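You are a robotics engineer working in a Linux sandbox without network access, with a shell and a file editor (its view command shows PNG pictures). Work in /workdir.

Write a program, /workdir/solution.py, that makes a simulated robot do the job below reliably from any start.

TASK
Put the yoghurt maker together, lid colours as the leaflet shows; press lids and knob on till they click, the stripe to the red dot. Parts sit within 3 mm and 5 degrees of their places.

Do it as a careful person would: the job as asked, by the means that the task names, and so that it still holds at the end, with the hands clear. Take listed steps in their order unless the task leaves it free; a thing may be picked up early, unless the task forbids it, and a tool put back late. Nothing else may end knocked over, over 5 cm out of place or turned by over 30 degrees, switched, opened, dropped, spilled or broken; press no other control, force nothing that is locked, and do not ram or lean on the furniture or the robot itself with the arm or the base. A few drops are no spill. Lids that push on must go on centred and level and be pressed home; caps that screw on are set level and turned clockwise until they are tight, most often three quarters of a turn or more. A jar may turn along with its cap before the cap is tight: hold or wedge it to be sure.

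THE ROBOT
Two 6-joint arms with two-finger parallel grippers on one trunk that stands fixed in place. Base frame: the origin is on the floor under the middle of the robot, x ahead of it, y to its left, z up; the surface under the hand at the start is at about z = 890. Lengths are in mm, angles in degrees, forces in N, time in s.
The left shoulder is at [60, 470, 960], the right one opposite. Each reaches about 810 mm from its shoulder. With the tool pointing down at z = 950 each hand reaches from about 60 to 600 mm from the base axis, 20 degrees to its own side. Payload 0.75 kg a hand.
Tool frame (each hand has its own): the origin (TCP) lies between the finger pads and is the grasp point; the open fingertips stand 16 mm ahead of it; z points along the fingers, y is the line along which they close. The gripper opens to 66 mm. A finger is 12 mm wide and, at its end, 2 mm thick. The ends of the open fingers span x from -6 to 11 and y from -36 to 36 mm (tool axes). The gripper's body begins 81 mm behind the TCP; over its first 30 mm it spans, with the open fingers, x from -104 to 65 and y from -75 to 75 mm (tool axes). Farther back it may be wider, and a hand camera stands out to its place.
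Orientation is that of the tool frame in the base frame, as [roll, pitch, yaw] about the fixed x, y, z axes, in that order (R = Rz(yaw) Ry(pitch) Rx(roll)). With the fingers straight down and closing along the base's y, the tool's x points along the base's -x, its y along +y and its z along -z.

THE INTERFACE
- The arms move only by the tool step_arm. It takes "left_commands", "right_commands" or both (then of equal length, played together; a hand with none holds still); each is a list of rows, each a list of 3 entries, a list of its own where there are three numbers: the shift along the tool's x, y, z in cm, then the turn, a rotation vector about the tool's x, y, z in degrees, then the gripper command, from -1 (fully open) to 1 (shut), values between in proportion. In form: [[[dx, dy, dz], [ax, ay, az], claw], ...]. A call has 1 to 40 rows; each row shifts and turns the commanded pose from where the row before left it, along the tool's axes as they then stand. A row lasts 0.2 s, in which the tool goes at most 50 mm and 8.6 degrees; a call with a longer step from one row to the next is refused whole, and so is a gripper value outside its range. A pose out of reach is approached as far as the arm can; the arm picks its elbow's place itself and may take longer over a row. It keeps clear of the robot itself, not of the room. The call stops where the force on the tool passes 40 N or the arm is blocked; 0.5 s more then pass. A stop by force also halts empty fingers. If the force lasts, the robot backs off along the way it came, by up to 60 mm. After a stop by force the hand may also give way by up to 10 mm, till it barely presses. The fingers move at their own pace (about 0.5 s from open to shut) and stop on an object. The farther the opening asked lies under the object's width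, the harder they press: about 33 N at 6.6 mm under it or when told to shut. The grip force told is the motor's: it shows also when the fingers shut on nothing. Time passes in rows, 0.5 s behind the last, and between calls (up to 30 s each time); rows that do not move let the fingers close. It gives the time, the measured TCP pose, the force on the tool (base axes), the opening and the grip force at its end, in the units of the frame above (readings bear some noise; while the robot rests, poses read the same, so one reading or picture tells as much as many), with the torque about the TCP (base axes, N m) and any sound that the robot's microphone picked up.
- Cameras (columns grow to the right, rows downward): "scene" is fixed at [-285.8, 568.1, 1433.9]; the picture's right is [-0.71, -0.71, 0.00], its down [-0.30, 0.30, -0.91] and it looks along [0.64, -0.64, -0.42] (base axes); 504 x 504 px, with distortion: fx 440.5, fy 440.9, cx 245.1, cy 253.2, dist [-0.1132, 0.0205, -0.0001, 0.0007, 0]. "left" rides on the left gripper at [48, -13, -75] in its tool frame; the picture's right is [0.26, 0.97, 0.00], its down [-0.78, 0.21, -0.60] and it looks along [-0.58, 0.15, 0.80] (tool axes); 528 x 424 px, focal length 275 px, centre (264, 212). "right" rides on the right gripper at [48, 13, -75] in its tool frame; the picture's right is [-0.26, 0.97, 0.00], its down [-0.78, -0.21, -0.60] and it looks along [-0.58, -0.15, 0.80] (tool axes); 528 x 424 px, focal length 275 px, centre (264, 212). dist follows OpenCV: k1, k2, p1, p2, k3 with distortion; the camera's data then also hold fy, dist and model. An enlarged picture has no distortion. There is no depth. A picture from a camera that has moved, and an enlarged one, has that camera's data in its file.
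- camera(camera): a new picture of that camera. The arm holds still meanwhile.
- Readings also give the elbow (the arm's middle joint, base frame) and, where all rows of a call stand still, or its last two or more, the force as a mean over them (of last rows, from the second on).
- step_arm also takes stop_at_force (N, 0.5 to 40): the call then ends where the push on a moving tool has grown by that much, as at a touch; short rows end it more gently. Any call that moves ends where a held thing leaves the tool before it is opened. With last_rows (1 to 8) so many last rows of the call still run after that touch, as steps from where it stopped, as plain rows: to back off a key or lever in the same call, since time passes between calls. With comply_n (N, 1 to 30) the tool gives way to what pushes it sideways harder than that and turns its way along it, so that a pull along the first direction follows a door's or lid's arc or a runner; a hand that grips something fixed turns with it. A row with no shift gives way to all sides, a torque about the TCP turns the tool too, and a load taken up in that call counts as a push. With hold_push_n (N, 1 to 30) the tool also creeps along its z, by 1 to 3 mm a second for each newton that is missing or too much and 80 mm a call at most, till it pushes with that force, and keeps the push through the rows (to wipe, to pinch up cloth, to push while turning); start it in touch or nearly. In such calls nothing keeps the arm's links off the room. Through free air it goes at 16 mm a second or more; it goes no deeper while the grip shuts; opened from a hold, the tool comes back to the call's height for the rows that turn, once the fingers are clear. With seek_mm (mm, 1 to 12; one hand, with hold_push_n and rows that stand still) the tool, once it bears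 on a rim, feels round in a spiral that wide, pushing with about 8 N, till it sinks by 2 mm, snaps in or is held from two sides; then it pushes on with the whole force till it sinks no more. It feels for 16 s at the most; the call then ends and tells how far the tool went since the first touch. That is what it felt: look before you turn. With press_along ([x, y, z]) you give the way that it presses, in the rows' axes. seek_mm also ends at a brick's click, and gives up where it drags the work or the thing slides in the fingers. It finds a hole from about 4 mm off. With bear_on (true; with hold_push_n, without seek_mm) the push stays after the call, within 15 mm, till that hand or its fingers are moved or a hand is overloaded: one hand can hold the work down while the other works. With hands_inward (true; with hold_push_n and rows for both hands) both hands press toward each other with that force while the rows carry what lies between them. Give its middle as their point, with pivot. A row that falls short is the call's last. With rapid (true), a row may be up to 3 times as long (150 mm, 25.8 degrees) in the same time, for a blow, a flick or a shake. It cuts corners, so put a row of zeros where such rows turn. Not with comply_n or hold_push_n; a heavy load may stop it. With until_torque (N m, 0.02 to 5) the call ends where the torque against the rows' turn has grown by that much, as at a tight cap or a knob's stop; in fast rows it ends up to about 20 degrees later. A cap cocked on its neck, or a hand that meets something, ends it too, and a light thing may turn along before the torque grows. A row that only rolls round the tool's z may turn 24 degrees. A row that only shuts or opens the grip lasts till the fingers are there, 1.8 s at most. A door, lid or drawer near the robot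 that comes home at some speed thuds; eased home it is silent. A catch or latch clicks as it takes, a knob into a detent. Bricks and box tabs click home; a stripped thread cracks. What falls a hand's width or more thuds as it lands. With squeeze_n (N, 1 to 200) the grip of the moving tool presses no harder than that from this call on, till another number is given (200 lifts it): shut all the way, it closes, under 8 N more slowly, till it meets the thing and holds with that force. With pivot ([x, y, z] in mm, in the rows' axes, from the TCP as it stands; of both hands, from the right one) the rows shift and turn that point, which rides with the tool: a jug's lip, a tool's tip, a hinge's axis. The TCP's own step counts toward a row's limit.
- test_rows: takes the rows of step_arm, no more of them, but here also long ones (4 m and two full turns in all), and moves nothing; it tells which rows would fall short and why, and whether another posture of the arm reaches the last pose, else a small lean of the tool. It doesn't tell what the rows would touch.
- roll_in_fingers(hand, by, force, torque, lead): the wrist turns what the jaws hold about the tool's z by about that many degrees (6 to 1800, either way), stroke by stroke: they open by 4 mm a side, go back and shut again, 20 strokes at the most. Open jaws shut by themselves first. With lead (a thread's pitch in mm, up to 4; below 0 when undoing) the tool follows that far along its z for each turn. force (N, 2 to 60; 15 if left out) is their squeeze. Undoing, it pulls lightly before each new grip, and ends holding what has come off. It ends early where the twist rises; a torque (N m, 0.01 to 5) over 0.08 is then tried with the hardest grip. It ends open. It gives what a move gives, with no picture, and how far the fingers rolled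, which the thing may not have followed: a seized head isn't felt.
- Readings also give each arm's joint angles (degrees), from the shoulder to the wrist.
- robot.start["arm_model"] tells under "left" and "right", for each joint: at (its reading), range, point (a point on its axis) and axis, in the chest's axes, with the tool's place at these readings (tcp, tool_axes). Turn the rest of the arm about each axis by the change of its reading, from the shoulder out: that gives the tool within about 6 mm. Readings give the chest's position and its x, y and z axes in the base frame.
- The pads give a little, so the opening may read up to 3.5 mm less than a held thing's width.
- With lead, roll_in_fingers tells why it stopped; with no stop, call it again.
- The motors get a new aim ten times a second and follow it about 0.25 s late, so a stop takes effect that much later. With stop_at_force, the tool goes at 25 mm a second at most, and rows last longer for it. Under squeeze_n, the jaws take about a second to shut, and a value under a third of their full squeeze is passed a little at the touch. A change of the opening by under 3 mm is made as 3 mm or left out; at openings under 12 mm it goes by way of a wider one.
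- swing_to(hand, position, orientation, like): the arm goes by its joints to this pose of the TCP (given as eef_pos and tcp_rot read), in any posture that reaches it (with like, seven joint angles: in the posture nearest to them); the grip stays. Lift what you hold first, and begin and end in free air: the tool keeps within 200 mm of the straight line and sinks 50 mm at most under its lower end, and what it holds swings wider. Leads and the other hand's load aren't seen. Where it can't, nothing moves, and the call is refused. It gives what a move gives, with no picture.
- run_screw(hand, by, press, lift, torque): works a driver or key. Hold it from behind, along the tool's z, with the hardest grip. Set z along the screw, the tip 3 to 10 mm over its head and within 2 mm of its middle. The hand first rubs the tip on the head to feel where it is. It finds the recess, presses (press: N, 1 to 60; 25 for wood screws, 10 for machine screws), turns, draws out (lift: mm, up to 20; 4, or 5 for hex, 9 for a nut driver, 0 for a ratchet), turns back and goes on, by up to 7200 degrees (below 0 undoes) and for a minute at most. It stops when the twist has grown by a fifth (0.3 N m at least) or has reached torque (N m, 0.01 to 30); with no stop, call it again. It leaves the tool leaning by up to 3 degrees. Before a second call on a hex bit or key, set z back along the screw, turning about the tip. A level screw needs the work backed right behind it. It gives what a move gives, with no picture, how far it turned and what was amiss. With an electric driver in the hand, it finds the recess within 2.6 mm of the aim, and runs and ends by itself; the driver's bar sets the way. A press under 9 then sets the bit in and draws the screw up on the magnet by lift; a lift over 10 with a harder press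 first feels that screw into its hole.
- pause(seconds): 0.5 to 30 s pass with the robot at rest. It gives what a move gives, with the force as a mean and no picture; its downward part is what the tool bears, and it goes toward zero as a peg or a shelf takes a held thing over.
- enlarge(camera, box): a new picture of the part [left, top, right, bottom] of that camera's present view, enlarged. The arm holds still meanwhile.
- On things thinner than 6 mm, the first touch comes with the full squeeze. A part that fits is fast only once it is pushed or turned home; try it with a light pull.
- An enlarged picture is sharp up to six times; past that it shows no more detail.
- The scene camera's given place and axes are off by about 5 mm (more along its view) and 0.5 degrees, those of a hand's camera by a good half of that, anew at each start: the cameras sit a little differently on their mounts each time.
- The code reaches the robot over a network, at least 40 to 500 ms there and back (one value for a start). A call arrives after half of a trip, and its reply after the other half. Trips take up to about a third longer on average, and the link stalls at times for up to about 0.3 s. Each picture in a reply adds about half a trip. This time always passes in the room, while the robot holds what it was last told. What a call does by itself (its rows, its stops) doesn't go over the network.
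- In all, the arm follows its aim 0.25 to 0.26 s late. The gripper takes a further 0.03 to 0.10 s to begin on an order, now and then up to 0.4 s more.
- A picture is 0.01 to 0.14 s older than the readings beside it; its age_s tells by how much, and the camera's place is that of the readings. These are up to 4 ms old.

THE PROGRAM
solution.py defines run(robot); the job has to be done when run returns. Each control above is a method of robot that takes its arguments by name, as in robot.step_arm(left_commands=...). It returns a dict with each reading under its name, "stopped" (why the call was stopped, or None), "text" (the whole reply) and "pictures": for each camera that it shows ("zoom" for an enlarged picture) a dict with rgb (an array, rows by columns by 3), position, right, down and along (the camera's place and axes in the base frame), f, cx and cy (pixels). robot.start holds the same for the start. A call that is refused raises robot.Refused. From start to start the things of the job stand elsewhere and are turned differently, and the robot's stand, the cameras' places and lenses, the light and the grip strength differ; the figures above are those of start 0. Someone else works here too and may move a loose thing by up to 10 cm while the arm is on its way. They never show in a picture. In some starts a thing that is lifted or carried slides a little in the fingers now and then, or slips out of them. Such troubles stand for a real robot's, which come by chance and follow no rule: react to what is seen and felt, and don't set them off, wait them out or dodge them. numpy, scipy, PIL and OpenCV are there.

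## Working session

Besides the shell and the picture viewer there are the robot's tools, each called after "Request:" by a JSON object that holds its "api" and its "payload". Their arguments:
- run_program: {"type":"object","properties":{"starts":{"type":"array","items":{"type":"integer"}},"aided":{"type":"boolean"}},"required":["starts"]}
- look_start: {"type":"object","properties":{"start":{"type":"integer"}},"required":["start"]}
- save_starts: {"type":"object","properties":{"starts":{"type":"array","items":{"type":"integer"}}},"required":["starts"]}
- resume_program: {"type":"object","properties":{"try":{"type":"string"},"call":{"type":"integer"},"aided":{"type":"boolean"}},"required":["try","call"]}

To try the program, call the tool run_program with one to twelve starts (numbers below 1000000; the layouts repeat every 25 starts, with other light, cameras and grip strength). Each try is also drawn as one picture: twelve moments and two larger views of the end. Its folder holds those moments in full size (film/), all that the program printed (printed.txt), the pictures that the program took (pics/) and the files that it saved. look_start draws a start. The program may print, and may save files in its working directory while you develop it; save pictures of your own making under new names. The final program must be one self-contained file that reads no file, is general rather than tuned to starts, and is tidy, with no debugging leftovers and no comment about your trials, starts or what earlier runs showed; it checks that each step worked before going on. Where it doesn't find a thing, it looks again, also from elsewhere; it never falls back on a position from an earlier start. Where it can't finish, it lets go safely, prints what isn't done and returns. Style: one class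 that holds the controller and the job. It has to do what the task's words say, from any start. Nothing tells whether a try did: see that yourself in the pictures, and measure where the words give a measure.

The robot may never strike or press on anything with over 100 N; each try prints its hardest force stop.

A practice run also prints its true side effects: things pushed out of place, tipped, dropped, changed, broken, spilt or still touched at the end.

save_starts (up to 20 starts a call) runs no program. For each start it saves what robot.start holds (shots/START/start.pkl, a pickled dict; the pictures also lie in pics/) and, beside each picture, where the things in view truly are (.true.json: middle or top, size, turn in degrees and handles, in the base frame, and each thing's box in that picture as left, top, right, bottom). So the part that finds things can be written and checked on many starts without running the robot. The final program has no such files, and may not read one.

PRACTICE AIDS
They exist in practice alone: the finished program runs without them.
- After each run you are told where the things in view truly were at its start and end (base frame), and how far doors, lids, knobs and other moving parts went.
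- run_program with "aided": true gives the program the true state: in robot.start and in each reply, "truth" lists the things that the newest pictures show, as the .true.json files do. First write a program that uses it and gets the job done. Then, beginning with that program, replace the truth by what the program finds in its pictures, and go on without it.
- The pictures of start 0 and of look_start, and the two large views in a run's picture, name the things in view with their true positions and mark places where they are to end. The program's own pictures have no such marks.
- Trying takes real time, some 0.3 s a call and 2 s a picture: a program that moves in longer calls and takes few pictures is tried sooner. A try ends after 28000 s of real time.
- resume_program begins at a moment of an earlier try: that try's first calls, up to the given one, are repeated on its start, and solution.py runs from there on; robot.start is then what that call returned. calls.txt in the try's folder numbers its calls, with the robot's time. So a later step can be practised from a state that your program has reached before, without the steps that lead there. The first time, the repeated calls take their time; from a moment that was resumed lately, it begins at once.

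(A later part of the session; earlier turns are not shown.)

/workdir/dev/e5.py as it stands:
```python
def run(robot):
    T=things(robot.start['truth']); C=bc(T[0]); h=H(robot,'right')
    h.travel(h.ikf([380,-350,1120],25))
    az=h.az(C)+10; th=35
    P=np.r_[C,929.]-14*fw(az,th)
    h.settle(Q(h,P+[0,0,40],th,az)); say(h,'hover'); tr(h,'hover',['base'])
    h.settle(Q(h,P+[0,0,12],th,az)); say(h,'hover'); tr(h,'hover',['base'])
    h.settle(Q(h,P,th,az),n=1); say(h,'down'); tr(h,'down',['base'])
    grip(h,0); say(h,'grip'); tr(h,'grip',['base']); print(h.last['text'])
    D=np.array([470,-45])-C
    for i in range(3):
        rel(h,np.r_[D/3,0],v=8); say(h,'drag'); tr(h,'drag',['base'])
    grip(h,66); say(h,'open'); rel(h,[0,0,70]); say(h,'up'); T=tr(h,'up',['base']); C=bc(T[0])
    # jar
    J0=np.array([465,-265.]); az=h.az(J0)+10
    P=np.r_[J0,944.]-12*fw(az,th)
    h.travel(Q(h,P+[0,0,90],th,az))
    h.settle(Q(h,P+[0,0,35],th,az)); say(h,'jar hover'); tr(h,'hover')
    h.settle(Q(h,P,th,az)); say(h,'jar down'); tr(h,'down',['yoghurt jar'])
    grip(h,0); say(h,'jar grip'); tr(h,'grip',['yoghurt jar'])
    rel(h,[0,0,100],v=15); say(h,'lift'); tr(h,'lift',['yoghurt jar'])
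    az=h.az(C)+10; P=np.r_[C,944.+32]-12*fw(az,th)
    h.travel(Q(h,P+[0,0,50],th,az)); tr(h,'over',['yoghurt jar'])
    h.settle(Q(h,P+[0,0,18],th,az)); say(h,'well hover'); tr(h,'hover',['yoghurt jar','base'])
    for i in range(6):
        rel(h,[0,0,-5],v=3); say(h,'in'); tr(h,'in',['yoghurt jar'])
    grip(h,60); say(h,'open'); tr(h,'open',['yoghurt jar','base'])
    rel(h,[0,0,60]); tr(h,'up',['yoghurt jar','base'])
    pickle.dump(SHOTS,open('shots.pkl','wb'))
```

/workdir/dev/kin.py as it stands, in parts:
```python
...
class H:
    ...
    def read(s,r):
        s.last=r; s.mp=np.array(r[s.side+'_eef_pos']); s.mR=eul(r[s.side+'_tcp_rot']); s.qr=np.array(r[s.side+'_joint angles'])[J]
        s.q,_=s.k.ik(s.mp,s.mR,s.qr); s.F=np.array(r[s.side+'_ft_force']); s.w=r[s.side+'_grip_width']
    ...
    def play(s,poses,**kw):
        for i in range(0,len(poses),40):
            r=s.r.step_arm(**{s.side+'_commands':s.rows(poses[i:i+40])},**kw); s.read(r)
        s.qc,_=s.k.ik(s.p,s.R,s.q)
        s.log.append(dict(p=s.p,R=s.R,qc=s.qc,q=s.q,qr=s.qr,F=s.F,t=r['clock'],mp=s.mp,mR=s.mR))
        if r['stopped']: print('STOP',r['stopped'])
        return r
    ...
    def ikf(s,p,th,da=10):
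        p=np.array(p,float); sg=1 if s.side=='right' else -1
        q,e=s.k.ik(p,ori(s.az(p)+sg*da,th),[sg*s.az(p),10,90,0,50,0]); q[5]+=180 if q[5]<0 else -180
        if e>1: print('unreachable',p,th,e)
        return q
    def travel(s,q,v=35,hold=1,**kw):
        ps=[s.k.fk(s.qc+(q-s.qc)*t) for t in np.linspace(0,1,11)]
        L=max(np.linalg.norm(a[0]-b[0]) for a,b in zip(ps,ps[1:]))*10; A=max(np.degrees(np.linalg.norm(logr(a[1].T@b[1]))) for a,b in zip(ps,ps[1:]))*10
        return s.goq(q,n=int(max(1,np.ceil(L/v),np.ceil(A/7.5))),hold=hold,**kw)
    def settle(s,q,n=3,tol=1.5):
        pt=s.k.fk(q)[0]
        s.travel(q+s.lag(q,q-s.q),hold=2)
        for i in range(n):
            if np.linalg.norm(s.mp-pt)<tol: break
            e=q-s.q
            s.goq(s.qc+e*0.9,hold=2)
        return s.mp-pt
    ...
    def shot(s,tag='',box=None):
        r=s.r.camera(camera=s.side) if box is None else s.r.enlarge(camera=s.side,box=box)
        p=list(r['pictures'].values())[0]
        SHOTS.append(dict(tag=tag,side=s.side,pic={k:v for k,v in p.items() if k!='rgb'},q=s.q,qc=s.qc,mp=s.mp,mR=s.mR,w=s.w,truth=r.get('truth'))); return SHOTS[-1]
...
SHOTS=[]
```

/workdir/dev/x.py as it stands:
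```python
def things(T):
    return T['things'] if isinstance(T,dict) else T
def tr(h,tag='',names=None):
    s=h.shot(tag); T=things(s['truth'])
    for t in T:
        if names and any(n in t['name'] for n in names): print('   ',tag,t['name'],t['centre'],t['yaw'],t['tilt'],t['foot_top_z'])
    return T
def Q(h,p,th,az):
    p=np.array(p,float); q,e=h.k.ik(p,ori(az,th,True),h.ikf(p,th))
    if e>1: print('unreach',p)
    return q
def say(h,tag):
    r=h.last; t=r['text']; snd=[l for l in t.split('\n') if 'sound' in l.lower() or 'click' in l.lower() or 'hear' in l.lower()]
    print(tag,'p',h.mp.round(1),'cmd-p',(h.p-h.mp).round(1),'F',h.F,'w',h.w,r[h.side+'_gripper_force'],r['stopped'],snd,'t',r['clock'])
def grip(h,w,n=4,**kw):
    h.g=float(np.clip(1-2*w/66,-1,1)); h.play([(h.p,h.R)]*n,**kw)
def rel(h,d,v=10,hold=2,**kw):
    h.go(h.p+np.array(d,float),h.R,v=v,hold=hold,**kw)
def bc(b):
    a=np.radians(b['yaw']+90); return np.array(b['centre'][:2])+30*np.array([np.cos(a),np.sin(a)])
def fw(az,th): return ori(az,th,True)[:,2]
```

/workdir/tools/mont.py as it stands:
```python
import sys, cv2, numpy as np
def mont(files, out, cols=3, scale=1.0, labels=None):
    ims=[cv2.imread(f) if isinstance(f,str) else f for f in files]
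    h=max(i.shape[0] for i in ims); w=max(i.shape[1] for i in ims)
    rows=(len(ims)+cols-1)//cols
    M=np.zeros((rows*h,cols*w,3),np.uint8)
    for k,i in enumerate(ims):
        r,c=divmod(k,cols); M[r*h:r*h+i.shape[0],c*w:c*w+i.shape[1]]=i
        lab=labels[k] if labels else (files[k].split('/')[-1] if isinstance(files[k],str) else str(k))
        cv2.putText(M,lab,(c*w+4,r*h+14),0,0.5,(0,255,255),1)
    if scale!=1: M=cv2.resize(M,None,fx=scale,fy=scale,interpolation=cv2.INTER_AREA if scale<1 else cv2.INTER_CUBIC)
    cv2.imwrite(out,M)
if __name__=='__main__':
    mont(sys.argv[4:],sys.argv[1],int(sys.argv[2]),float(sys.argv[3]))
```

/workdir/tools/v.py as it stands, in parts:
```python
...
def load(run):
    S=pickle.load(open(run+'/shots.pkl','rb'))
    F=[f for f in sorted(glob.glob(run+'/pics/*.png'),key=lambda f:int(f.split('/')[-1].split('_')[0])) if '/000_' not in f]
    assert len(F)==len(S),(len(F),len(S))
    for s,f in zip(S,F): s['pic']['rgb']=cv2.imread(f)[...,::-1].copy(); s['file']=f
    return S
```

Request:
{"api": "run_program", "payload": {"starts": [0], "aided": true}}

```text
start 0: the program crashed; ended at 44 s after 33 calls; force stops 0; side effects: none; picture: runs/011_start0/film.png
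truly, at the start (base frame, mm): yoghurt maker base middle [533.0, -65.0, 913.0], turned -89.0 degrees; yoghurt jar middle [625.0, -265.0, 928.0], turned -90.0 degrees; yoghurt jar middle [625.0, -350.0, 928.0], turned -90.0 degrees; yoghurt jar middle [637.0, -437.0, 928.0], turned -36.0 degrees; yoghurt jar middle [545.0, -265.0, 928.0], turned -90.0 degrees; yoghurt jar middle [545.0, -350.0, 928.0], turned -90.0 degrees; yoghurt jar middle [544.0, -460.0, 928.0], turned -179.0 degrees; yoghurt jar middle [465.0, -265.0, 928.0], turned -90.0 degrees; yoghurt maker cover middle [552.0, 242.0, 948.0], turned -85.0 degrees; red jar lid middle [374.0, 316.0, 900.0], turned -85.0 degrees; orange jar lid middle [385.0, -265.0, 900.0], turned -90.0 degrees; yellow jar lid middle [391.0, 136.0, 900.0], turned -85.0 degrees; green jar lid middle [366.0, -426.0, 900.0], turned 35.0 degrees; blue jar lid middle [468.0, -461.0, 900.0], turned 67.0 degrees; purple jar lid middle [392.0, 218.0, 900.0], turned -113.0 degrees; black jar lid middle [385.0, -350.0, 900.0], turned -90.0 degrees
truly, at the end (base frame, mm): yoghurt maker base middle [464.0, -66.0, 913.0], turned -100.0 degrees; yoghurt jar middle [616.0, -274.0, 928.0], turned -87.0 degrees; yoghurt jar middle [620.0, -359.0, 928.0], turned -87.0 degrees; yoghurt jar middle [637.0, -445.0, 928.0], turned -33.0 degrees; yoghurt jar middle [536.0, -278.0, 928.0], turned -87.0 degrees; yoghurt jar middle [540.0, -363.0, 928.0], turned -87.0 degrees; yoghurt jar middle [545.0, -473.0, 928.0], turned -176.0 degrees; yoghurt jar middle [452.0, -291.0, 928.0], turned -75.0 degrees; yoghurt maker cover middle [552.0, 242.0, 948.0], turned -85.0 degrees; red jar lid middle [374.0, 316.0, 900.0], turned -85.0 degrees;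 orange jar lid middle [376.0, -286.0, 900.0], turned -87.0 degrees; yellow jar lid middle [391.0, 136.0, 900.0], turned -85.0 degrees; green jar lid middle [365.0, -448.0, 900.0], turned 38.0 degrees; blue jar lid middle [469.0, -478.0, 900.0], turned 70.0 degrees; purple jar lid middle [392.0, 218.0, 900.0], turned -113.0 degrees; black jar lid middle [380.0, -371.0, 900.0], turned -87.0 degrees
]
left_elbow: [103.2, 470.1, 1263.0]
right_eef_pos: [557.9, -70.6, 940.9]
right_tcp_rot: [179.9, -35.0, 48.9]
right_ft_force: [-5.2, -4.2, 2.9]
right_mean force: [-3.88, -2.97, 3.83]
right_moment: [0.01, 0.03, 0.14]
right_grip_width: 55.8
right_gripper_force: 33.1
right_joint angles: [36.6, 37.8, 0.0, 62.9, 9.8, 45.3, 162.9]
right_elbow: [246.0, -332.0, 1160.1]
right joints allow a turn about the tool's z of: [10.0, -330.0]
chest position: [-0.1, 0.0, 959.8]
chest axes: [[1.0, 0.0, 0.0001], [0.0, 1.0, 0.0], [-0.0001, 0.0, 1.0]]
drag p [543.  -76.3 940.1] cmd-p [-17.2  11.8  -4.2] F [28.4 11.6  7. ] w 55.4 31.1 None [] t 23.9
    drag yoghurt maker base [519.0, -68.0, 913.0] -93.0 0 [890.0, 936.0]
drag p [517.  -75.1 940.1] cmd-p [-22.2  17.1  -4.2] F [25.5  6.7  6.4] w 55.0 30.2 None [] t 26.2
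    drag yoghurt maker base [494.0, -65.0, 913.0] -96.0 0 [890.0, 936.0]
drag p [486.7 -67.1 939.7] cmd-p [-22.9  15.6  -3.8] F [21.8  3.8  6.7] w 55.0 30.9 None [] t 28.4
    drag yoghurt maker base [463.0, -56.0, 913.0] -96.0 0 [890.0, 936.0]
open p [486.8 -67.4 939.8] cmd-p [-23.   15.9  -3.9] F [0.7 0.8 0.6] w 65.9 0.0 None [] t 30.6
up p [485.4 -66.2 939.8] cmd-p [-21.6  14.7  66.1] F [15.5  9.8  5.7] w 65.6 0.0 None [] t 31.6
    up yoghurt maker base [463.0, -56.0, 913.0] -96.0 0 [890.0, 936.0]
jar hover p [ 455.8 -271.2  981.6] cmd-p [-3.2 12.8 78.5] F [-1.3 -0.5 -6.4] w 65.9 0.1 None [] t 39.6
Traceback (most recent call last):
  File "solution.py", line 142, in run
    h.settle(Q(h,P,th,az)); say(h,'jar down'); tr(h,'down',['yoghurt jar'])
    ~~~~~~~~^^^^^^^^^^^^^^
  File "solution.py", line 77, in settle
    s.goq(s.qc+e*0.9,hold=2)
    ~~~~~^^^^^^^^^^^^^^^^^^^
  File "solution.py", line 61, in goq
    return s.play([s.k.fk(s.qc+(q-s.qc)*(i+1)/n) for i in range(n)]+[s.k.fk(q)]*hold,**kw)
           ~~~~~~^^^^^^^^^^^^^^^^^^^^^^^^^^^^^^^^^^^^^^^^^^^^^^^^^^^^^^^^^^^^^^^^^^^^^^^^^
  File "solution.py", line 50, in play
    r=s.r.step_arm(**{s.side+'_commands':s.rows(poses[i:i+40])},**kw); s.read(r)
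Refused: row 1 steps farther than a row can; nothing moved
```

```bash
cd /workdir && cat runs/011_start0/printed.txt | head -50; python3 tools/mont.py view/a.png 4 0.7 $(ls runs/011_start0/pics/*right.png | sed -n 2,13p)
```

```text
hover p [558.7 -69.1 981.2] cmd-p [ 0.7  0.3 -0.1] F [-15.9 -10.6  -4.8] w 65.9 0.0 None [] t 12.5
    hover yoghurt maker base [533.0, -65.0, 913.0] -89.0 0 [890.0, 936.0]
hover p [558.7 -71.  951.4] cmd-p [0.4 1.8 2.3] F [-10.1  -7.3  -0.7] w 65.9 0.1 None [] t 18.1
    hover yoghurt maker base [533.0, -65.0, 913.0] -89.0 0 [890.0, 936.0]
down p [557.9 -70.5 941.6] cmd-p [-1.1 -0.5 -5.7] F [1.9 1.4 5.4] w 65.9 0.1 None [] t 19.7
    down yoghurt maker base [533.0, -65.0, 913.0] -89.0 0 [890.0, 936.0]
grip p [557.9 -70.6 940.9] cmd-p [-1.1 -0.4 -5. ] F [-5.2 -4.2  2.9] w 55.8 33.1 None [] t 21.7
    grip yoghurt maker base [533.0, -65.0, 913.0] -89.0 0 [890.0, 936.0]
clock: 21.7
left_eef_pos: [396.9, 469.5, 1112.4]
left_tcp_rot: [179.9, -0.6, -180.0]
left_ft_force: [-1.7, -1.0, -1.2]
left_mean force: [-1.26, 0.08, -0.88]
left_moment: [0.02, -0.12, -0.02]
left_grip_width: 65.9
left_gripper_force: 0.0
left_joint angles: [0.1, -3.1, 0.0, 83.6, -0.1, 100.1, 0.1]
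left_elbow: [103.2, 470.1, 1263.0]
right_eef_pos: [557.9, -70.6, 940.9]
right_tcp_rot: [179.9, -35.0, 48.9]
right_ft_force: [-5.2, -4.2, 2.9]
right_mean force: [-3.88, -2.97, 3.83]
right_moment: [0.01, 0.03, 0.14]
right_grip_width: 55.8
right_gripper_force: 33.1
right_joint angles: [36.6, 37.8, 0.0, 62.9, 9.8, 45.3, 162.9]
right_elbow: [246.0, -332.0, 1160.1]
right joints allow a turn about the tool's z of: [10.0, -330.0]
chest position: [-0.1, 0.0, 959.8]
chest axes: [[1.0, 0.0, 0.0001], [0.0, 1.0, 0.0], [-0.0001, 0.0, 1.0]]
drag p [543.  -76.3 940.1] cmd-p [-17.2  11.8  -4.2] F [28.4 11.6  7. ] w 55.4 31.1 None [] t 23.9
    drag yoghurt maker base [519.0, -68.0, 913.0] -93.0 0 [890.0, 936.0]
drag p [517.  -75.1 940.1] cmd-p [-22.2  17.1  -4.2] F [25.5  6.7  6.4] w 55.0 30.2 None [] t 26.2
    drag yoghurt maker base [494.0, -65.0, 913.0] -96.0 0 [890.0, 936.0]
drag p [486.7 -67.1 939.7] cmd-p [-22.9  15.6  -3.8] F [21.8  3.8  6.7] w 55.0 30.9 None [] t 28.4
    drag yoghurt maker base [463.0, -56.0, 913.0] -96.0 0 [890.0, 936.0]
open p [486.8 -67.4 939.8] cmd-p [-23.   15.9  -3.9] F [0.7 0.8 0.6] w 65.9 0.0 None [] t 30.6
up p [485.4 -66.2 939.8] cmd-p [-21.6  14.7  66.1] F [15.5  9.8  5.7] w 65.6 0.0 None [] t 31.6
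    up yoghurt maker base [463.0, -56.0, 913.0] -96.0 0 [890.0, 936.0]
jar hover p [ 455.8 -271.2  981.6] cmd-p [-3.2 12.8 78.5] F [-1.3 -0.5 -6.4] w 65.9 0.1 None [] t 39.6
Traceback (most recent call last):
  File "solution.py", line 142, in run
    h.settle(Q(h,P,th,az)); say(h,'jar down'); tr(h,'down',['yoghurt jar'])
    ~~~~~~~~^^^^^^^^^^^^^^
  File "solution.py", line 77, in settle
    s.goq(s.qc+e*0.9,hold=2)
```

View /workdir/view/a.png

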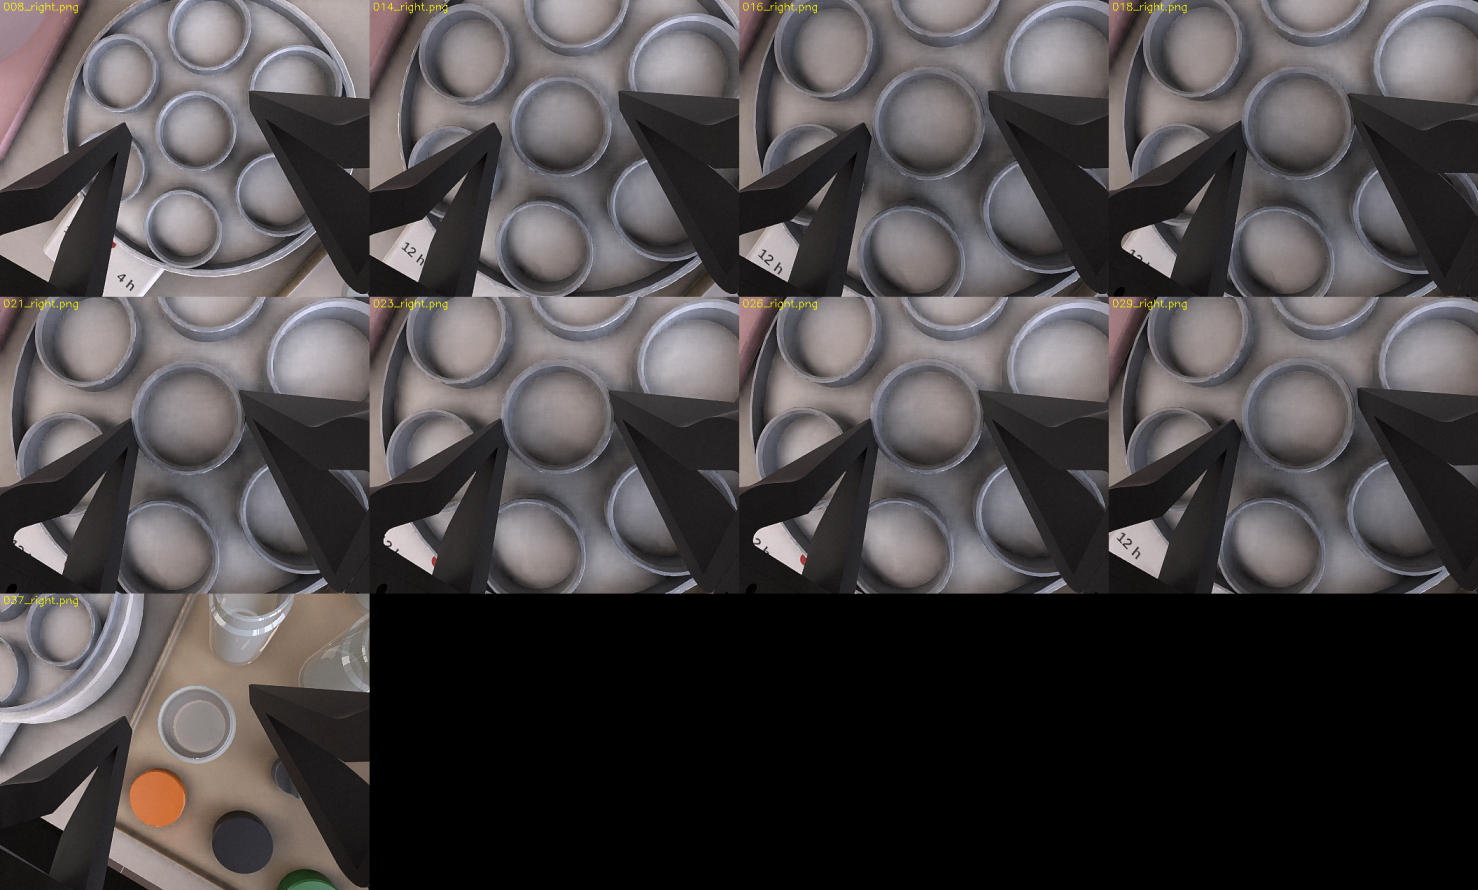

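View /workdir/runs/011_start0/film.png

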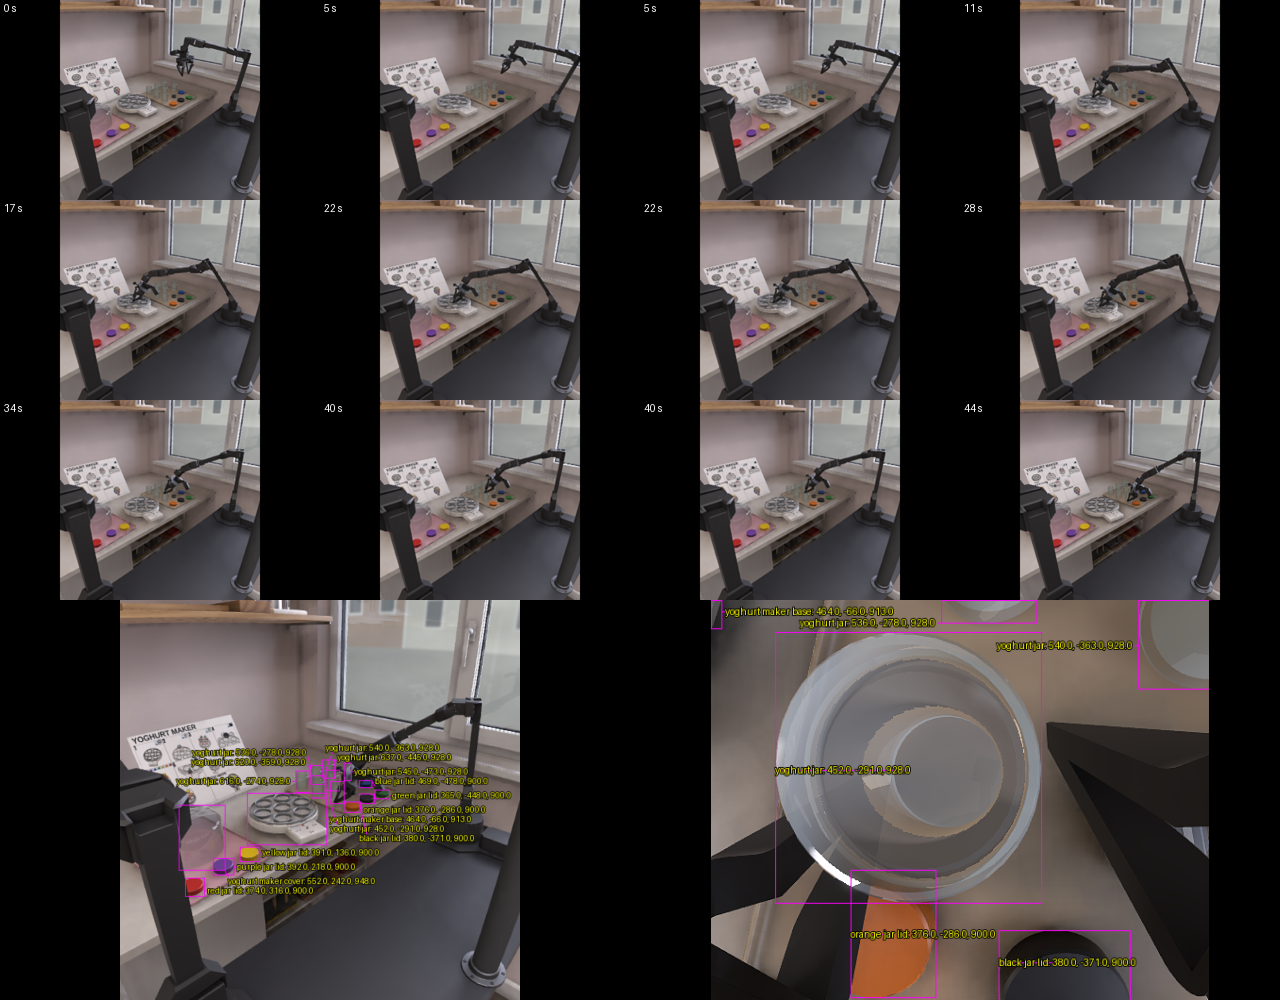

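```bash
cd /workdir && cat runs/011_start0/calls.txt | sed -n 14,34p; python3 - <<'EOF'
s=open('dev/e5.py').read()
i=s.index("    grip(h,66); say")
s=s[:i]+'''    def txt(): print([l for l in h.last['text'].split('\\n') if not l.startswith(('left_','chest'))], {k:v for k,v in h.last.items() if not k.startswith(('left_','right_','chest','text'))})
    grip(h,66); say(h,'open'); txt()
    rel(h,[0,0,70]); say(h,'up'); txt()
    rel(h,[0,0,30]); say(h,'up'); txt()
    rel(h,[0,0,30]); say(h,'up'); txt()
    print(robot.test_rows(right_commands=[[[0,0,0],[0,0,0],-1]]))
    print(robot.test_rows(right_commands=[[[0,0,50],[0,0,0],-1]]))
'''
s=s.replace("print(h.last['text'])","pass")
open('dev/e6.py','w').write(s)
EOF
cat dev/kin.py dev/x.py dev/e6.py > solution.py
```

```text
14 21.7 s step_arm
15 21.9 s camera
16 23.9 s step_arm
17 24.1 s camera
18 26.2 s step_arm
19 26.4 s camera
20 28.4 s step_arm
21 28.6 s camera
22 30.6 s step_arm
23 31.6 s step_arm
24 31.8 s camera
25 34.2 s step_arm
26 35.8 s step_arm
27 37.0 s step_arm
28 38.3 s step_arm
29 39.6 s step_arm
30 39.9 s camera
31 41.9 s step_arm
32 43.3 s step_arm
```

Request:
{"api": "run_program", "payload": {"starts": [0], "aided": true}}

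```text
start 0: the program ran to its end; ended at 28 s after 21 calls; force stops 0; side effects: none; picture: runs/012_start0/film.png
truly, at the start (base frame, mm): yoghurt maker base middle [533.0, -65.0, 913.0], turned -89.0 degrees; yoghurt jar middle [625.0, -265.0, 928.0], turned -90.0 degrees; yoghurt jar middle [625.0, -350.0, 928.0], turned -90.0 degrees; yoghurt jar middle [637.0, -437.0, 928.0], turned -36.0 degrees; yoghurt jar middle [545.0, -265.0, 928.0], turned -90.0 degrees; yoghurt jar middle [545.0, -350.0, 928.0], turned -90.0 degrees; yoghurt jar middle [544.0, -460.0, 928.0], turned -179.0 degrees; yoghurt jar middle [465.0, -265.0, 928.0], turned -90.0 degrees; yoghurt maker cover middle [552.0, 242.0, 948.0], turned -85.0 degrees; red jar lid middle [374.0, 316.0, 900.0], turned -85.0 degrees; orange jar lid middle [385.0, -265.0, 900.0], turned -90.0 degrees; yellow jar lid middle [391.0, 136.0, 900.0], turned -85.0 degrees; green jar lid middle [366.0, -426.0, 900.0], turned 35.0 degrees; blue jar lid middle [468.0, -461.0, 900.0], turned 67.0 degrees; purple jar lid middle [392.0, 218.0, 900.0], turned -113.0 degrees; black jar lid middle [385.0, -350.0, 900.0], turned -90.0 degrees
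truly, at the end (base frame, mm): yoghurt maker base middle [464.0, -55.0, 913.0], turned -97.0 degrees; yoghurt jar middle [625.0, -265.0, 928.0], turned -90.0 degrees; yoghurt jar middle [625.0, -350.0, 928.0], turned -90.0 degrees; yoghurt jar middle [637.0, -437.0, 928.0], turned -36.0 degrees; yoghurt jar middle [545.0, -265.0, 928.0], turned -90.0 degrees; yoghurt jar middle [545.0, -350.0, 928.0], turned -90.0 degrees; yoghurt jar middle [544.0, -460.0, 928.0], turned -179.0 degrees; yoghurt jar middle [465.0, -265.0, 928.0], turned -90.0 degrees; yoghurt maker cover middle [552.0, 242.0, 948.0], turned -85.0 degrees; red jar lid middle [374.0, 316.0, 900.0], turned -85.0 degrees; orange jar lid middle [385.0, -265.0, 900.0], turned -90.0 degrees; yellow jar lid middle [391.0, 136.0, 900.0], turned -85.0 degrees; green jar lid middle [366.0, -426.0, 900.0], turned 35.0 degrees; blue jar lid middle [468.0, -461.0, 900.0], turned 67.0 degrees; purple jar lid middle [392.0, 218.0, 900.0], turned -113.0 degrees; black jar lid middle [385.0, -350.0, 900.0], turned -90.0 degrees
and would fall short': 'row 1 (row 1: joint 2, 6 at its end (1 is at the shoulder); short by 270.0 mm and 1.0 degrees; no clear posture reaches the last pose from here)', 'truth': [{'name': 'yoghurt maker base', 'centre': [464.0, -55.0, 913.0], 'size': [228.0, 288.0, 46.0], 'yaw': -97.0, 'tilt': 0, 'foot_top_z': [890.0, 936.0]}, {'name': 'yoghurt jar', 'centre': [625.0, -265.0, 928.0], 'size': [50.0, 50.0, 68.0], 'yaw': -90.0, 'tilt': 0, 'foot_top_z': [894.0, 962.0]}, {'name': 'yoghurt jar', 'centre': [625.0, -350.0, 928.0], 'size': [50.0, 50.0, 68.0], 'yaw': -90.0, 'tilt': 0, 'foot_top_z': [894.0, 962.0]}, {'name': 'yoghurt jar', 'centre': [637.0, -437.0, 928.0], 'size': [50.0, 50.0, 68.0], 'yaw':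 -36.0, 'tilt': 0, 'foot_top_z': [894.0, 962.0]}, {'name': 'yoghurt jar', 'centre': [545.0, -265.0, 928.0], 'size': [50.0, 50.0, 68.0], 'yaw': -90.0, 'tilt': 0, 'foot_top_z': [894.0, 962.0]}, {'name': 'yoghurt jar', 'centre': [545.0, -350.0, 928.0], 'size': [50.0, 50.0, 68.0], 'yaw': -90.0, 'tilt': 0, 'foot_top_z': [894.0, 962.0]}, {'name': 'yoghurt jar', 'centre': [544.0, -460.0, 928.0], 'size': [50.0, 50.0, 68.0], 'yaw': -179.0, 'tilt': 0, 'foot_top_z': [894.0, 962.0]}, {'name': 'yoghurt jar', 'centre': [465.0, -265.0, 928.0], 'size': [50.0, 50.0, 68.0], 'yaw': -90.0, 'tilt': 0, 'foot_top_z': [894.0, 962.0]}, {'name': 'yoghurt maker cover', 'centre': [552.0, 242.0, 948.0], 'size': [220.0, 220.0, 109.0], 'yaw': -85.0, 'tilt': 0, 'foot_top_z': [894.0, 1003.0]}, {'name': 'red jar lid', 'centre': [374.0, 316.0, 900.0], 'size': [52.0, 52.0, 13.0], 'yaw': -85.0, 'tilt': 0, 'foot_top_z': [894.0, 907.0]}, {'name': 'orange jar lid', 'centre': [385.0, -265.0, 900.0], 'size': [52.0, 52.0, 13.0], 'yaw': -90.0, 'tilt': 0, 'foot_top_z': [894.0, 907.0]}, {'name': 'yellow jar lid', 'centre': [391.0, 136.0, 900.0], 'size': [52.0, 52.0, 13.0], 'yaw': -85.0, 'tilt': 0, 'foot_top_z': [894.0, 907.0]}, {'name': 'green jar lid', 'centre': [366.0, -426.0, 900.0], 'size': [52.0, 52.0, 13.0], 'yaw': 35.0, 'tilt': 0, 'foot_top_z': [894.0, 907.0]}, {'name': 'blue jar lid', 'centre': [468.0, -461.0, 900.0], 'size': [52.0, 52.0, 13.0], 'yaw': 67.0, 'tilt': 0, 'foot_top_z': [894.0, 907.0]}, {'name': 'purple jar lid', 'centre': [392.0, 218.0, 900.0], 'size': [52.0, 52.0, 13.0], 'yaw': -113.0, 'tilt': 0, 'foot_top_z': [894.0, 907.0]}, {'name': 'black jar lid', 'centre': [385.0, -350.0, 900.0], 'size': [52.0, 52.0, 13.0], 'yaw': -90.0, 'tilt': 0, 'foot_top_z': [894.0, 907.0]}], 'pictures': {}}
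```

```bash
cd /workdir && cat runs/012_start0/printed.txt | sed -n 9,40p | sed "s/'truth.*//" | cut -c1-900
```

```text
drag p [543.9 -77.1 939.8] cmd-p [-18.2  12.6  -5. ] F [27.6 10.2  8.5] w 55.7 31.6 None [] t 16.2
    drag yoghurt maker base [520.0, -68.0, 913.0] -93.0 0 [890.0, 936.0]
drag p [516.5 -73.7 939.6] cmd-p [-21.8  15.7  -4.8] F [26.3  8.6  8. ] w 55.0 29.6 None [] t 18.4
    drag yoghurt maker base [494.0, -62.0, 913.0] -96.0 0 [890.0, 936.0]
drag p [487.  -67.5 939.7] cmd-p [-23.3  16.   -4.9] F [23.6  5.9  8.7] w 55.0 29.8 None [] t 20.6
    drag yoghurt maker base [464.0, -56.0, 913.0] -97.0 0 [890.0, 936.0]
open p [487.6 -68.2 939.7] cmd-p [-23.9  16.7  -4.9] F [ 1.3  1.5 -0.2] w 65.9 0.0 None [] t 23.3
['clock: 23.3', 'right_eef_pos: [487.6, -68.2, 939.7]', 'right_tcp_rot: [179.9, -35.7, 45.7]', 'right_ft_force: [1.3, 1.5, -0.2]', 'right_mean force: [1.58, 0.98, 0.22]', 'right_moment: [-0.05, -0.09, 0.03]', 'right_grip_width: 65.9', 'right_gripper_force: 0.0', 'right_joint angles: [42.6, 26.6, 0.0, 82.9, 2.9, 35.0, 175.0]', 'right_elbow: [197.9, -342.9, 1202.0]', 'right hand out of reach, approached as far as the arm can: row 1 (row 1: joint 6 at its end (1 is at the shoulder); short by 0.0 mm and 3.0 degrees)', "right joints allow a turn about the tool's z of: [0.0, -350.0]"] {'stopped': None, 'clock': 23.3, 'right hand out of reach, approached as far as the arm can': 'row 1 (row 1: joint 6 at its end (1 is at the shoulder); short by 0.0 mm and 3.0 degrees)', "right joints allow a turn about the tool's z of": [0.0, -350.0], 
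up p [486.2 -67.  939.4] cmd-p [-22.5  15.5  65.4] F [15.   9.3  4.7] w 65.6 0.0 None [] t 24.2
['clock: 24.2', 'right_eef_pos: [486.2, -67.0, 939.4]', 'right_tcp_rot: [179.9, -35.7, 45.5]', 'right_ft_force: [15.0, 9.3, 4.7]', 'right_moment: [-0.15, 0.44, 0.04]', 'right_grip_width: 65.6', 'right_gripper_force: 0.0', 'right_joint angles: [42.9, 26.5, 0.0, 83.0, 2.4, 34.8, 175.9]', 'right_elbow: [197.0, -342.0, 1202.1]', 'right hand out of reach, approached as far as the arm can: row 1 (row 1: joint 6 at its end (1 is at the shoulder); short by 19.0 mm and 1.0 degrees)', "right joints allow a turn about the tool's z of: [0.0, -350.0]"] {'stopped': None, 'clock': 24.2, 'right hand out of reach, approached as far as the arm can': 'row 1 (row 1: joint 6 at its end (1 is at the shoulder); short by 19.0 mm and 1.0 degrees)', "right joints allow a turn about the tool's z of": [0.0, -350.0], 
up p [478.7 -67.2 949.9] cmd-p [-15.   15.7  84.9] F [-1.5 -1.8 -8.4] w 65.9 0.0 None [] t 26.1
['clock: 26.1', 'right_eef_pos: [478.7, -67.2, 949.9]', 'right_tcp_rot: [-179.8, -33.8, 46.0]', 'right_ft_force: [-1.5, -1.8, -8.4]', 'right_mean force: [-0.61, -2.06, -9.83]', 'right_moment: [0.24, -0.4, 0.01]', 'right_grip_width: 65.9', 'right_gripper_force: 0.0', 'right_joint angles: [43.3, 25.6, 0.0, 81.6, 2.6, 39.0, 175.7]', 'right_elbow: [192.9, -343.9, 1204.8]', "right joints allow a turn about the tool's z of: [0.0, -350.0]"] {'stopped': None, 'clock': 26.1, "right joints allow a turn about the tool's z of": [0.0, -350.0], 
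up p [477.2 -66.  981.3] cmd-p [-13.5  14.5  83.5] F [-1.7 -1.9 -9.5] w 65.9 0.1 None [] t 27.8
['clock: 27.8', 'right_eef_pos: [477.2, -66.0, 981.3]', 'right_tcp_rot: [-179.7, -33.9, 46.4]', 'right_ft_force: [-1.7, -1.9, -9.5]', 'right_mean force: [-1.08, -1.12, -9.27]', 'right_moment: [0.22, -0.33, -0.04]', 'right_grip_width: 65.9', 'right_gripper_force: 0.1', 'right_joint angles: [43.4, 23.9, 0.0, 78.1, 2.8, 44.1, 175.4]', 'right_elbow: [188.1, -348.9, 1210.0]', "right joints allow a turn about the tool's z of: [0.0, -350.0]"] {'stopped': None, 'clock': 27.8, "right joints allow a turn about the tool's z of": [0.0, -350.0], 
{'stopped': None, 'text': 'every row is in reach', 'every row is in reach': '', 
{'stopped': None, 'text': 'right hand would fall short: row 1 (row 1: joint 2, 6 at its end (1 is at the shoulder); short by 270.0 mm and 1.0 degrees; no clear posture reaches the last pose from here)', 'right hand would fall short': 'row 1 (row 1: joint 2, 6 at its end (1 is at the shoulder); short by 270.0 mm and 1.0 degrees; no clear posture reaches the last pose from here)', 
```

```bash
cd /workdir && python3 - <<'EOF'
import pickle,glob,numpy as np
for r in sorted(glob.glob('runs/009*')+glob.glob('runs/010*')):
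    S=pickle.load(open(r+'/shots.pkl','rb'))
    prev=None
    for i,s in enumerate(S):
        T=s['truth']; T=T['things'] if isinstance(T,dict) else T
        d={}
        for t in T: d.setdefault(t['name'],[]).append((t['centre'],t['yaw']))
        if prev is None: prev={}
        for n,v in d.items():
            if n in prev and n!='yoghurt jar' and np.linalg.norm(np.array(v[0][0])-prev[n][0][0])>2: print(r,i,s['tag'],s['side'],s['mp'],n,prev[n][0],v[0])
            if n in prev and n=='yoghurt jar':
                for c,y in v:
                    if len(prev[n])==7 and min(np.linalg.norm(np.array(c)-p[0]) for p in prev[n])>2: print(r,i,s['tag'],s['mp'],n,c)
            if n!='yoghurt jar' or len(v)==7: prev[n]=v
EOF
sed -i "s/        if r\['stopped'\]: print('STOP',r\['stopped'\])/        if r['stopped']: print('STOP',r['stopped'])\n        for k in r:\n            if 'out of reach' in k: print('SHORT',r[k])/" dev/kin.py
python3 - <<'EOF'
s=open('/workdir/dev/x.py').read()
s=s.replace("snd=[l for l in t.split('\\n') if 'sound' in l.lower() or 'click' in l.lower() or 'hear' in l.lower()]","snd=[l for l in t.split('\\n') if not l.startswith(('left','right','chest','clock'))]")
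open('/workdir/dev/x.py','w').write(s)
EOF
cat > dev/e7.py <<'EOF'
def near(T,name,p):
    return min((t for t in T if name in t['name']),key=lambda t:np.linalg.norm(np.array(t['centre'][:2])-p[:2]))
def sh(h,tag,*what):
    T=things(h.shot(tag)['truth'])
    for name in what:
        try: t=near(T,name,h.mp+12*h.mR[:,2]); print('      ',t['name'],t['centre'],t['yaw'],t['tilt'],t['foot_top_z'])
        except ValueError: pass
    return T
def run(robot):
    T=things(robot.start['truth']); C=bc(T[0]); h=H(robot,'right')
    h.travel(h.ikf([380,-350,1120],25))
    az=56; th=35
    P=np.r_[C,929.]-14*fw(az,th)
    h.settle(Q(h,P+[0,0,30],th,az)); h.settle(Q(h,P,th,az),n=1); grip(h,0); say(h,'grip')
    D=np.array([470,-55])-C
    rel(h,np.r_[D,0],v=8); say(h,'drag'); rel(h,np.r_[(h.mp-h.p)[:2]*0.8,0]);say(h,'relax')
    grip(h,66); say(h,'open'); rel(h,[0,0,70]); say(h,'up'); T=sh(h,'up','base'); C=bc(T[0]); print(C)
    J0=np.array([465,-265.]); az=h.az(J0)+12
    P=np.r_[J0,946.]-12*fw(az,th)
    h.travel(Q(h,P+[0,0,90],th,az))
    h.settle(Q(h,P+[0,0,35],th,az)); say(h,'jar hover'); sh(h,'hover')
    h.settle(Q(h,P,th,az)); say(h,'jar down'); sh(h,'down','yoghurt jar')
    grip(h,0); say(h,'jar grip'); sh(h,'grip','yoghurt jar')
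    rel(h,[0,0,100],v=15); say(h,'lift'); sh(h,'lift','yoghurt jar')
    az=h.az(C)+12; P=np.r_[C,946.+32]-12*fw(az,th)
    h.travel(Q(h,P+[0,0,50],th,az)); sh(h,'over','yoghurt jar')
    h.settle(Q(h,P+[0,0,18],th,az)); say(h,'well hover'); sh(h,'hover','yoghurt jar','base')
    for i in range(6):
        rel(h,[0,0,-5],v=3); say(h,'in'); sh(h,'in','yoghurt jar')
    grip(h,60); say(h,'open'); sh(h,'open','yoghurt jar','base')
    rel(h,[0,0,60]); T=sh(h,'up','yoghurt jar','base'); Jt=near(T,'yoghurt jar',C); 
    L0=np.array([385,-350.]); az=h.az(L0)+12
    P=np.r_[L0,900.]-12*fw(az,th); grip(h,66)
    h.travel(Q(h,P+[0,0,130],th,az))
    h.settle(Q(h,P+[0,0,30],th,az)); say(h,'lid hover'); sh(h,'hover')
    h.settle(Q(h,P,th,az)); say(h,'lid down'); sh(h,'down','black')
    grip(h,0); say(h,'lid grip'); sh(h,'grip','black')
    rel(h,[0,0,140],v=15); say(h,'lift'); sh(h,'lift','black')
    C=np.array(Jt['centre'][:2]); zt=Jt['foot_top_z'][1]
    az=h.az(C)+12; P=np.r_[C,zt+6]-12*fw(az,th)
    h.travel(Q(h,P+[0,0,40],th,az)); sh(h,'over','black')
    h.settle(Q(h,P+[0,0,8],th,az)); say(h,'jar hover'); sh(h,'hover','black','yoghurt jar')
    for i in range(12):
        rel(h,[0,0,-4],v=3); say(h,'in'); sh(h,'in','black')
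    grip(h,66); say(h,'open'); sh(h,'open','black','yoghurt jar','base')
    rel(h,[0,0,70]); sh(h,'up','black','yoghurt jar','base')
    pickle.dump(SHOTS,open('shots.pkl','wb'))
EOF
cat dev/kin.py dev/x.py dev/e7.py > solution.py
```

```text
runs/010_start12 11 base right [ 485.2  -31.6 1000.1] yoghurt maker base ([469.0, -14.0, 913.0], -96.0) ([552.0, 32.0, 913.0], -98.0)
```

Request:
{"api": "run_program", "payload": {"starts": [0], "aided": true}}

```text
start 0: the program ran to its end; ended at 111 s after 89 calls; force stops 0; side effects: none; picture: runs/013_start0/film.png
truly, at the start (base frame, mm): yoghurt maker base middle [533.0, -65.0, 913.0], turned -89.0 degrees; yoghurt jar middle [625.0, -265.0, 928.0], turned -90.0 degrees; yoghurt jar middle [625.0, -350.0, 928.0], turned -90.0 degrees; yoghurt jar middle [637.0, -437.0, 928.0], turned -36.0 degrees; yoghurt jar middle [545.0, -265.0, 928.0], turned -90.0 degrees; yoghurt jar middle [545.0, -350.0, 928.0], turned -90.0 degrees; yoghurt jar middle [544.0, -460.0, 928.0], turned -179.0 degrees; yoghurt jar middle [465.0, -265.0, 928.0], turned -90.0 degrees; yoghurt maker cover middle [552.0, 242.0, 948.0], turned -85.0 degrees; red jar lid middle [374.0, 316.0, 900.0], turned -85.0 degrees; orange jar lid middle [385.0, -265.0, 900.0], turned -90.0 degrees; yellow jar lid middle [391.0, 136.0, 900.0], turned -85.0 degrees; green jar lid middle [366.0, -426.0, 900.0], turned 35.0 degrees; blue jar lid middle [468.0, -461.0, 900.0], turned 67.0 degrees; purple jar lid middle [392.0, 218.0, 900.0], turned -113.0 degrees; black jar lid middle [385.0, -350.0, 900.0], turned -90.0 degrees
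truly, at the end (base frame, mm): yoghurt maker base middle [458.0, -66.0, 913.0], turned -89.0 degrees; yoghurt jar middle [625.0, -265.0, 928.0], turned -90.0 degrees; yoghurt jar middle [625.0, -350.0, 928.0], turned -90.0 degrees; yoghurt jar middle [637.0, -437.0, 928.0], turned -36.0 degrees; yoghurt jar middle [545.0, -265.0, 928.0], turned -90.0 degrees; yoghurt jar middle [545.0, -350.0, 928.0], turned -90.0 degrees; yoghurt jar middle [544.0, -460.0, 928.0], turned -179.0 degrees; yoghurt jar middle [488.0, -65.0, 960.0], turned -72.0 degrees; yoghurt maker cover middle [552.0, 242.0, 948.0], turned -85.0 degrees; red jar lid middle [374.0, 316.0, 900.0], turned -85.0 degrees; orange jar lid middle [385.0, -265.0, 900.0], turned -90.0 degrees; yellow jar lid middle [391.0, 136.0, 900.0], turned -85.0 degrees; green jar lid middle [366.0, -426.0, 900.0], turned 35.0 degrees; blue jar lid middle [468.0, -461.0, 900.0], turned 67.0 degrees; purple jar lid middle [392.0, 218.0, 900.0], turned -113.0 degrees; black jar lid middle [488.0, -65.0, 992.0], turned -68.0 degrees

in p [ 485.4  -69.5 1013.7] cmd-p [-2.5  1.4 -7.2] F [3.5 2.2 6.4] w 50.1 32.2 None [] t 85.8
       black jar lid [489.0, -63.0, 1005.0] -66.0 0 [999.0, 1012.0]
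in p [ 484.7  -69.7 1008.6] cmd-p [-1.8  1.6 -6.1] F [3.9 2.5 6.1] w 50.1 32.8 None [] t 87.6
       black jar lid [489.0, -63.0, 1000.0] -66.0 0 [994.0, 1007.0]
in p [ 485.2  -69.3 1007.3] cmd-p [-2.3  1.2 -8.8] F [ 5.6  5.6 10.8] w 50.1 33.5 None [] t 89.4
       black jar lid [489.0, -63.0, 999.0] -66.0 0 [993.0, 1006.0]
in p [ 485.9  -68.9 1006. ] cmd-p [ -3.    0.8 -11.5] F [ 6.4  4.7 11.6] w 50.1 32.9 None [] t 91.2
       black jar lid [490.0, -63.0, 998.0] -66.0 3 [989.0, 1006.0]
in p [ 486.4  -68.4 1005. ] cmd-p [ -3.5   0.3 -14.5] F [ 8.5  6.1 14.6] w 50.1 32.9 None [] t 93.0
       black jar lid [490.0, -62.0, 997.0] -66.0 6 [987.0, 1007.0]
in p [ 487.1  -68.5 1004.2] cmd-p [ -4.2   0.4 -17.7] F [ 4.   3.1 13.5] w 50.1 33.0 None [] t 94.9
       black jar lid [491.0, -62.0, 997.0] -66.0 8 [985.0, 1008.0]
in p [ 486.6  -67.9 1002.4] cmd-p [ -3.7  -0.2 -19.9] F [ 5.8  3.6 15.8] w 49.9 32.9 None [] t 96.7
       black jar lid [490.0, -62.0, 995.0] -65.0 11 [982.0, 1009.0]
in p [ 487.4  -67.2 1002.4] cmd-p [ -4.5  -0.9 -23.9] F [ 8.1  6.7 19.1] w 49.9 32.6 None [] t 98.5
       black jar lid [491.0, -61.0, 995.0] -66.0 12 [981.0, 1009.0]
in p [ 487.5  -67.2 1002.3] cmd-p [ -4.6  -0.9 -27.8] F [ 8.5  4.9 20.2] w 49.9 32.8 None [] t 100.3
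       black jar lid [491.0, -61.0, 995.0] -66.0 12 [981.0, 1009.0]
in p [ 487.7  -66.5 1002.4] cmd-p [ -4.8  -1.6 -31.9] F [ 6.6  3.8 21.6] w 49.9 32.6 None [] t 102.2
       black jar lid [491.0, -61.0, 995.0] -66.0 13 [981.0, 1010.0]
in p [ 488.7  -65.3 1002.3] cmd-p [ -5.8  -2.8 -35.8] F [ 8.8  5.3 24.2] w 49.9 32.8 None [] t 104.0
       black jar lid [492.0, -60.0, 996.0] -66.0 14 [981.0, 1011.0]
in p [ 489.   -64.8 1002.2] cmd-p [ -6.1  -3.3 -39.7] F [ 8.4  5.9 27.1] w 49.9 32.3 None [] t 105.8
       black jar lid [492.0, -59.0, 996.0] -66.0 14 [981.0, 1011.0]
open p [485.2 -68.3 968.6] cmd-p [-2.3  0.2 -6.1] F [-4.4 -2.6  2. ] w 65.9 0.1 None [] t 107.8
       black jar lid [488.0, -65.0, 992.0] -68.0 0 [985.0, 998.0]
       yoghurt jar [488.0, -65.0, 960.0] -72.0 0 [926.0, 994.0]
       yoghurt maker base [458.0, -66.0, 913.0] -89.0 0 [890.0, 936.0]
       black jar lid [488.0, -65.0, 992.0] -68.0 0 [985.0, 998.0]
       yoghurt jar [488.0, -65.0, 960.0] -72.0 0 [926.0, 994.0]
       yoghurt maker base [458.0, -66.0, 913.0] -89.0 0 [890.0, 936.0]
```

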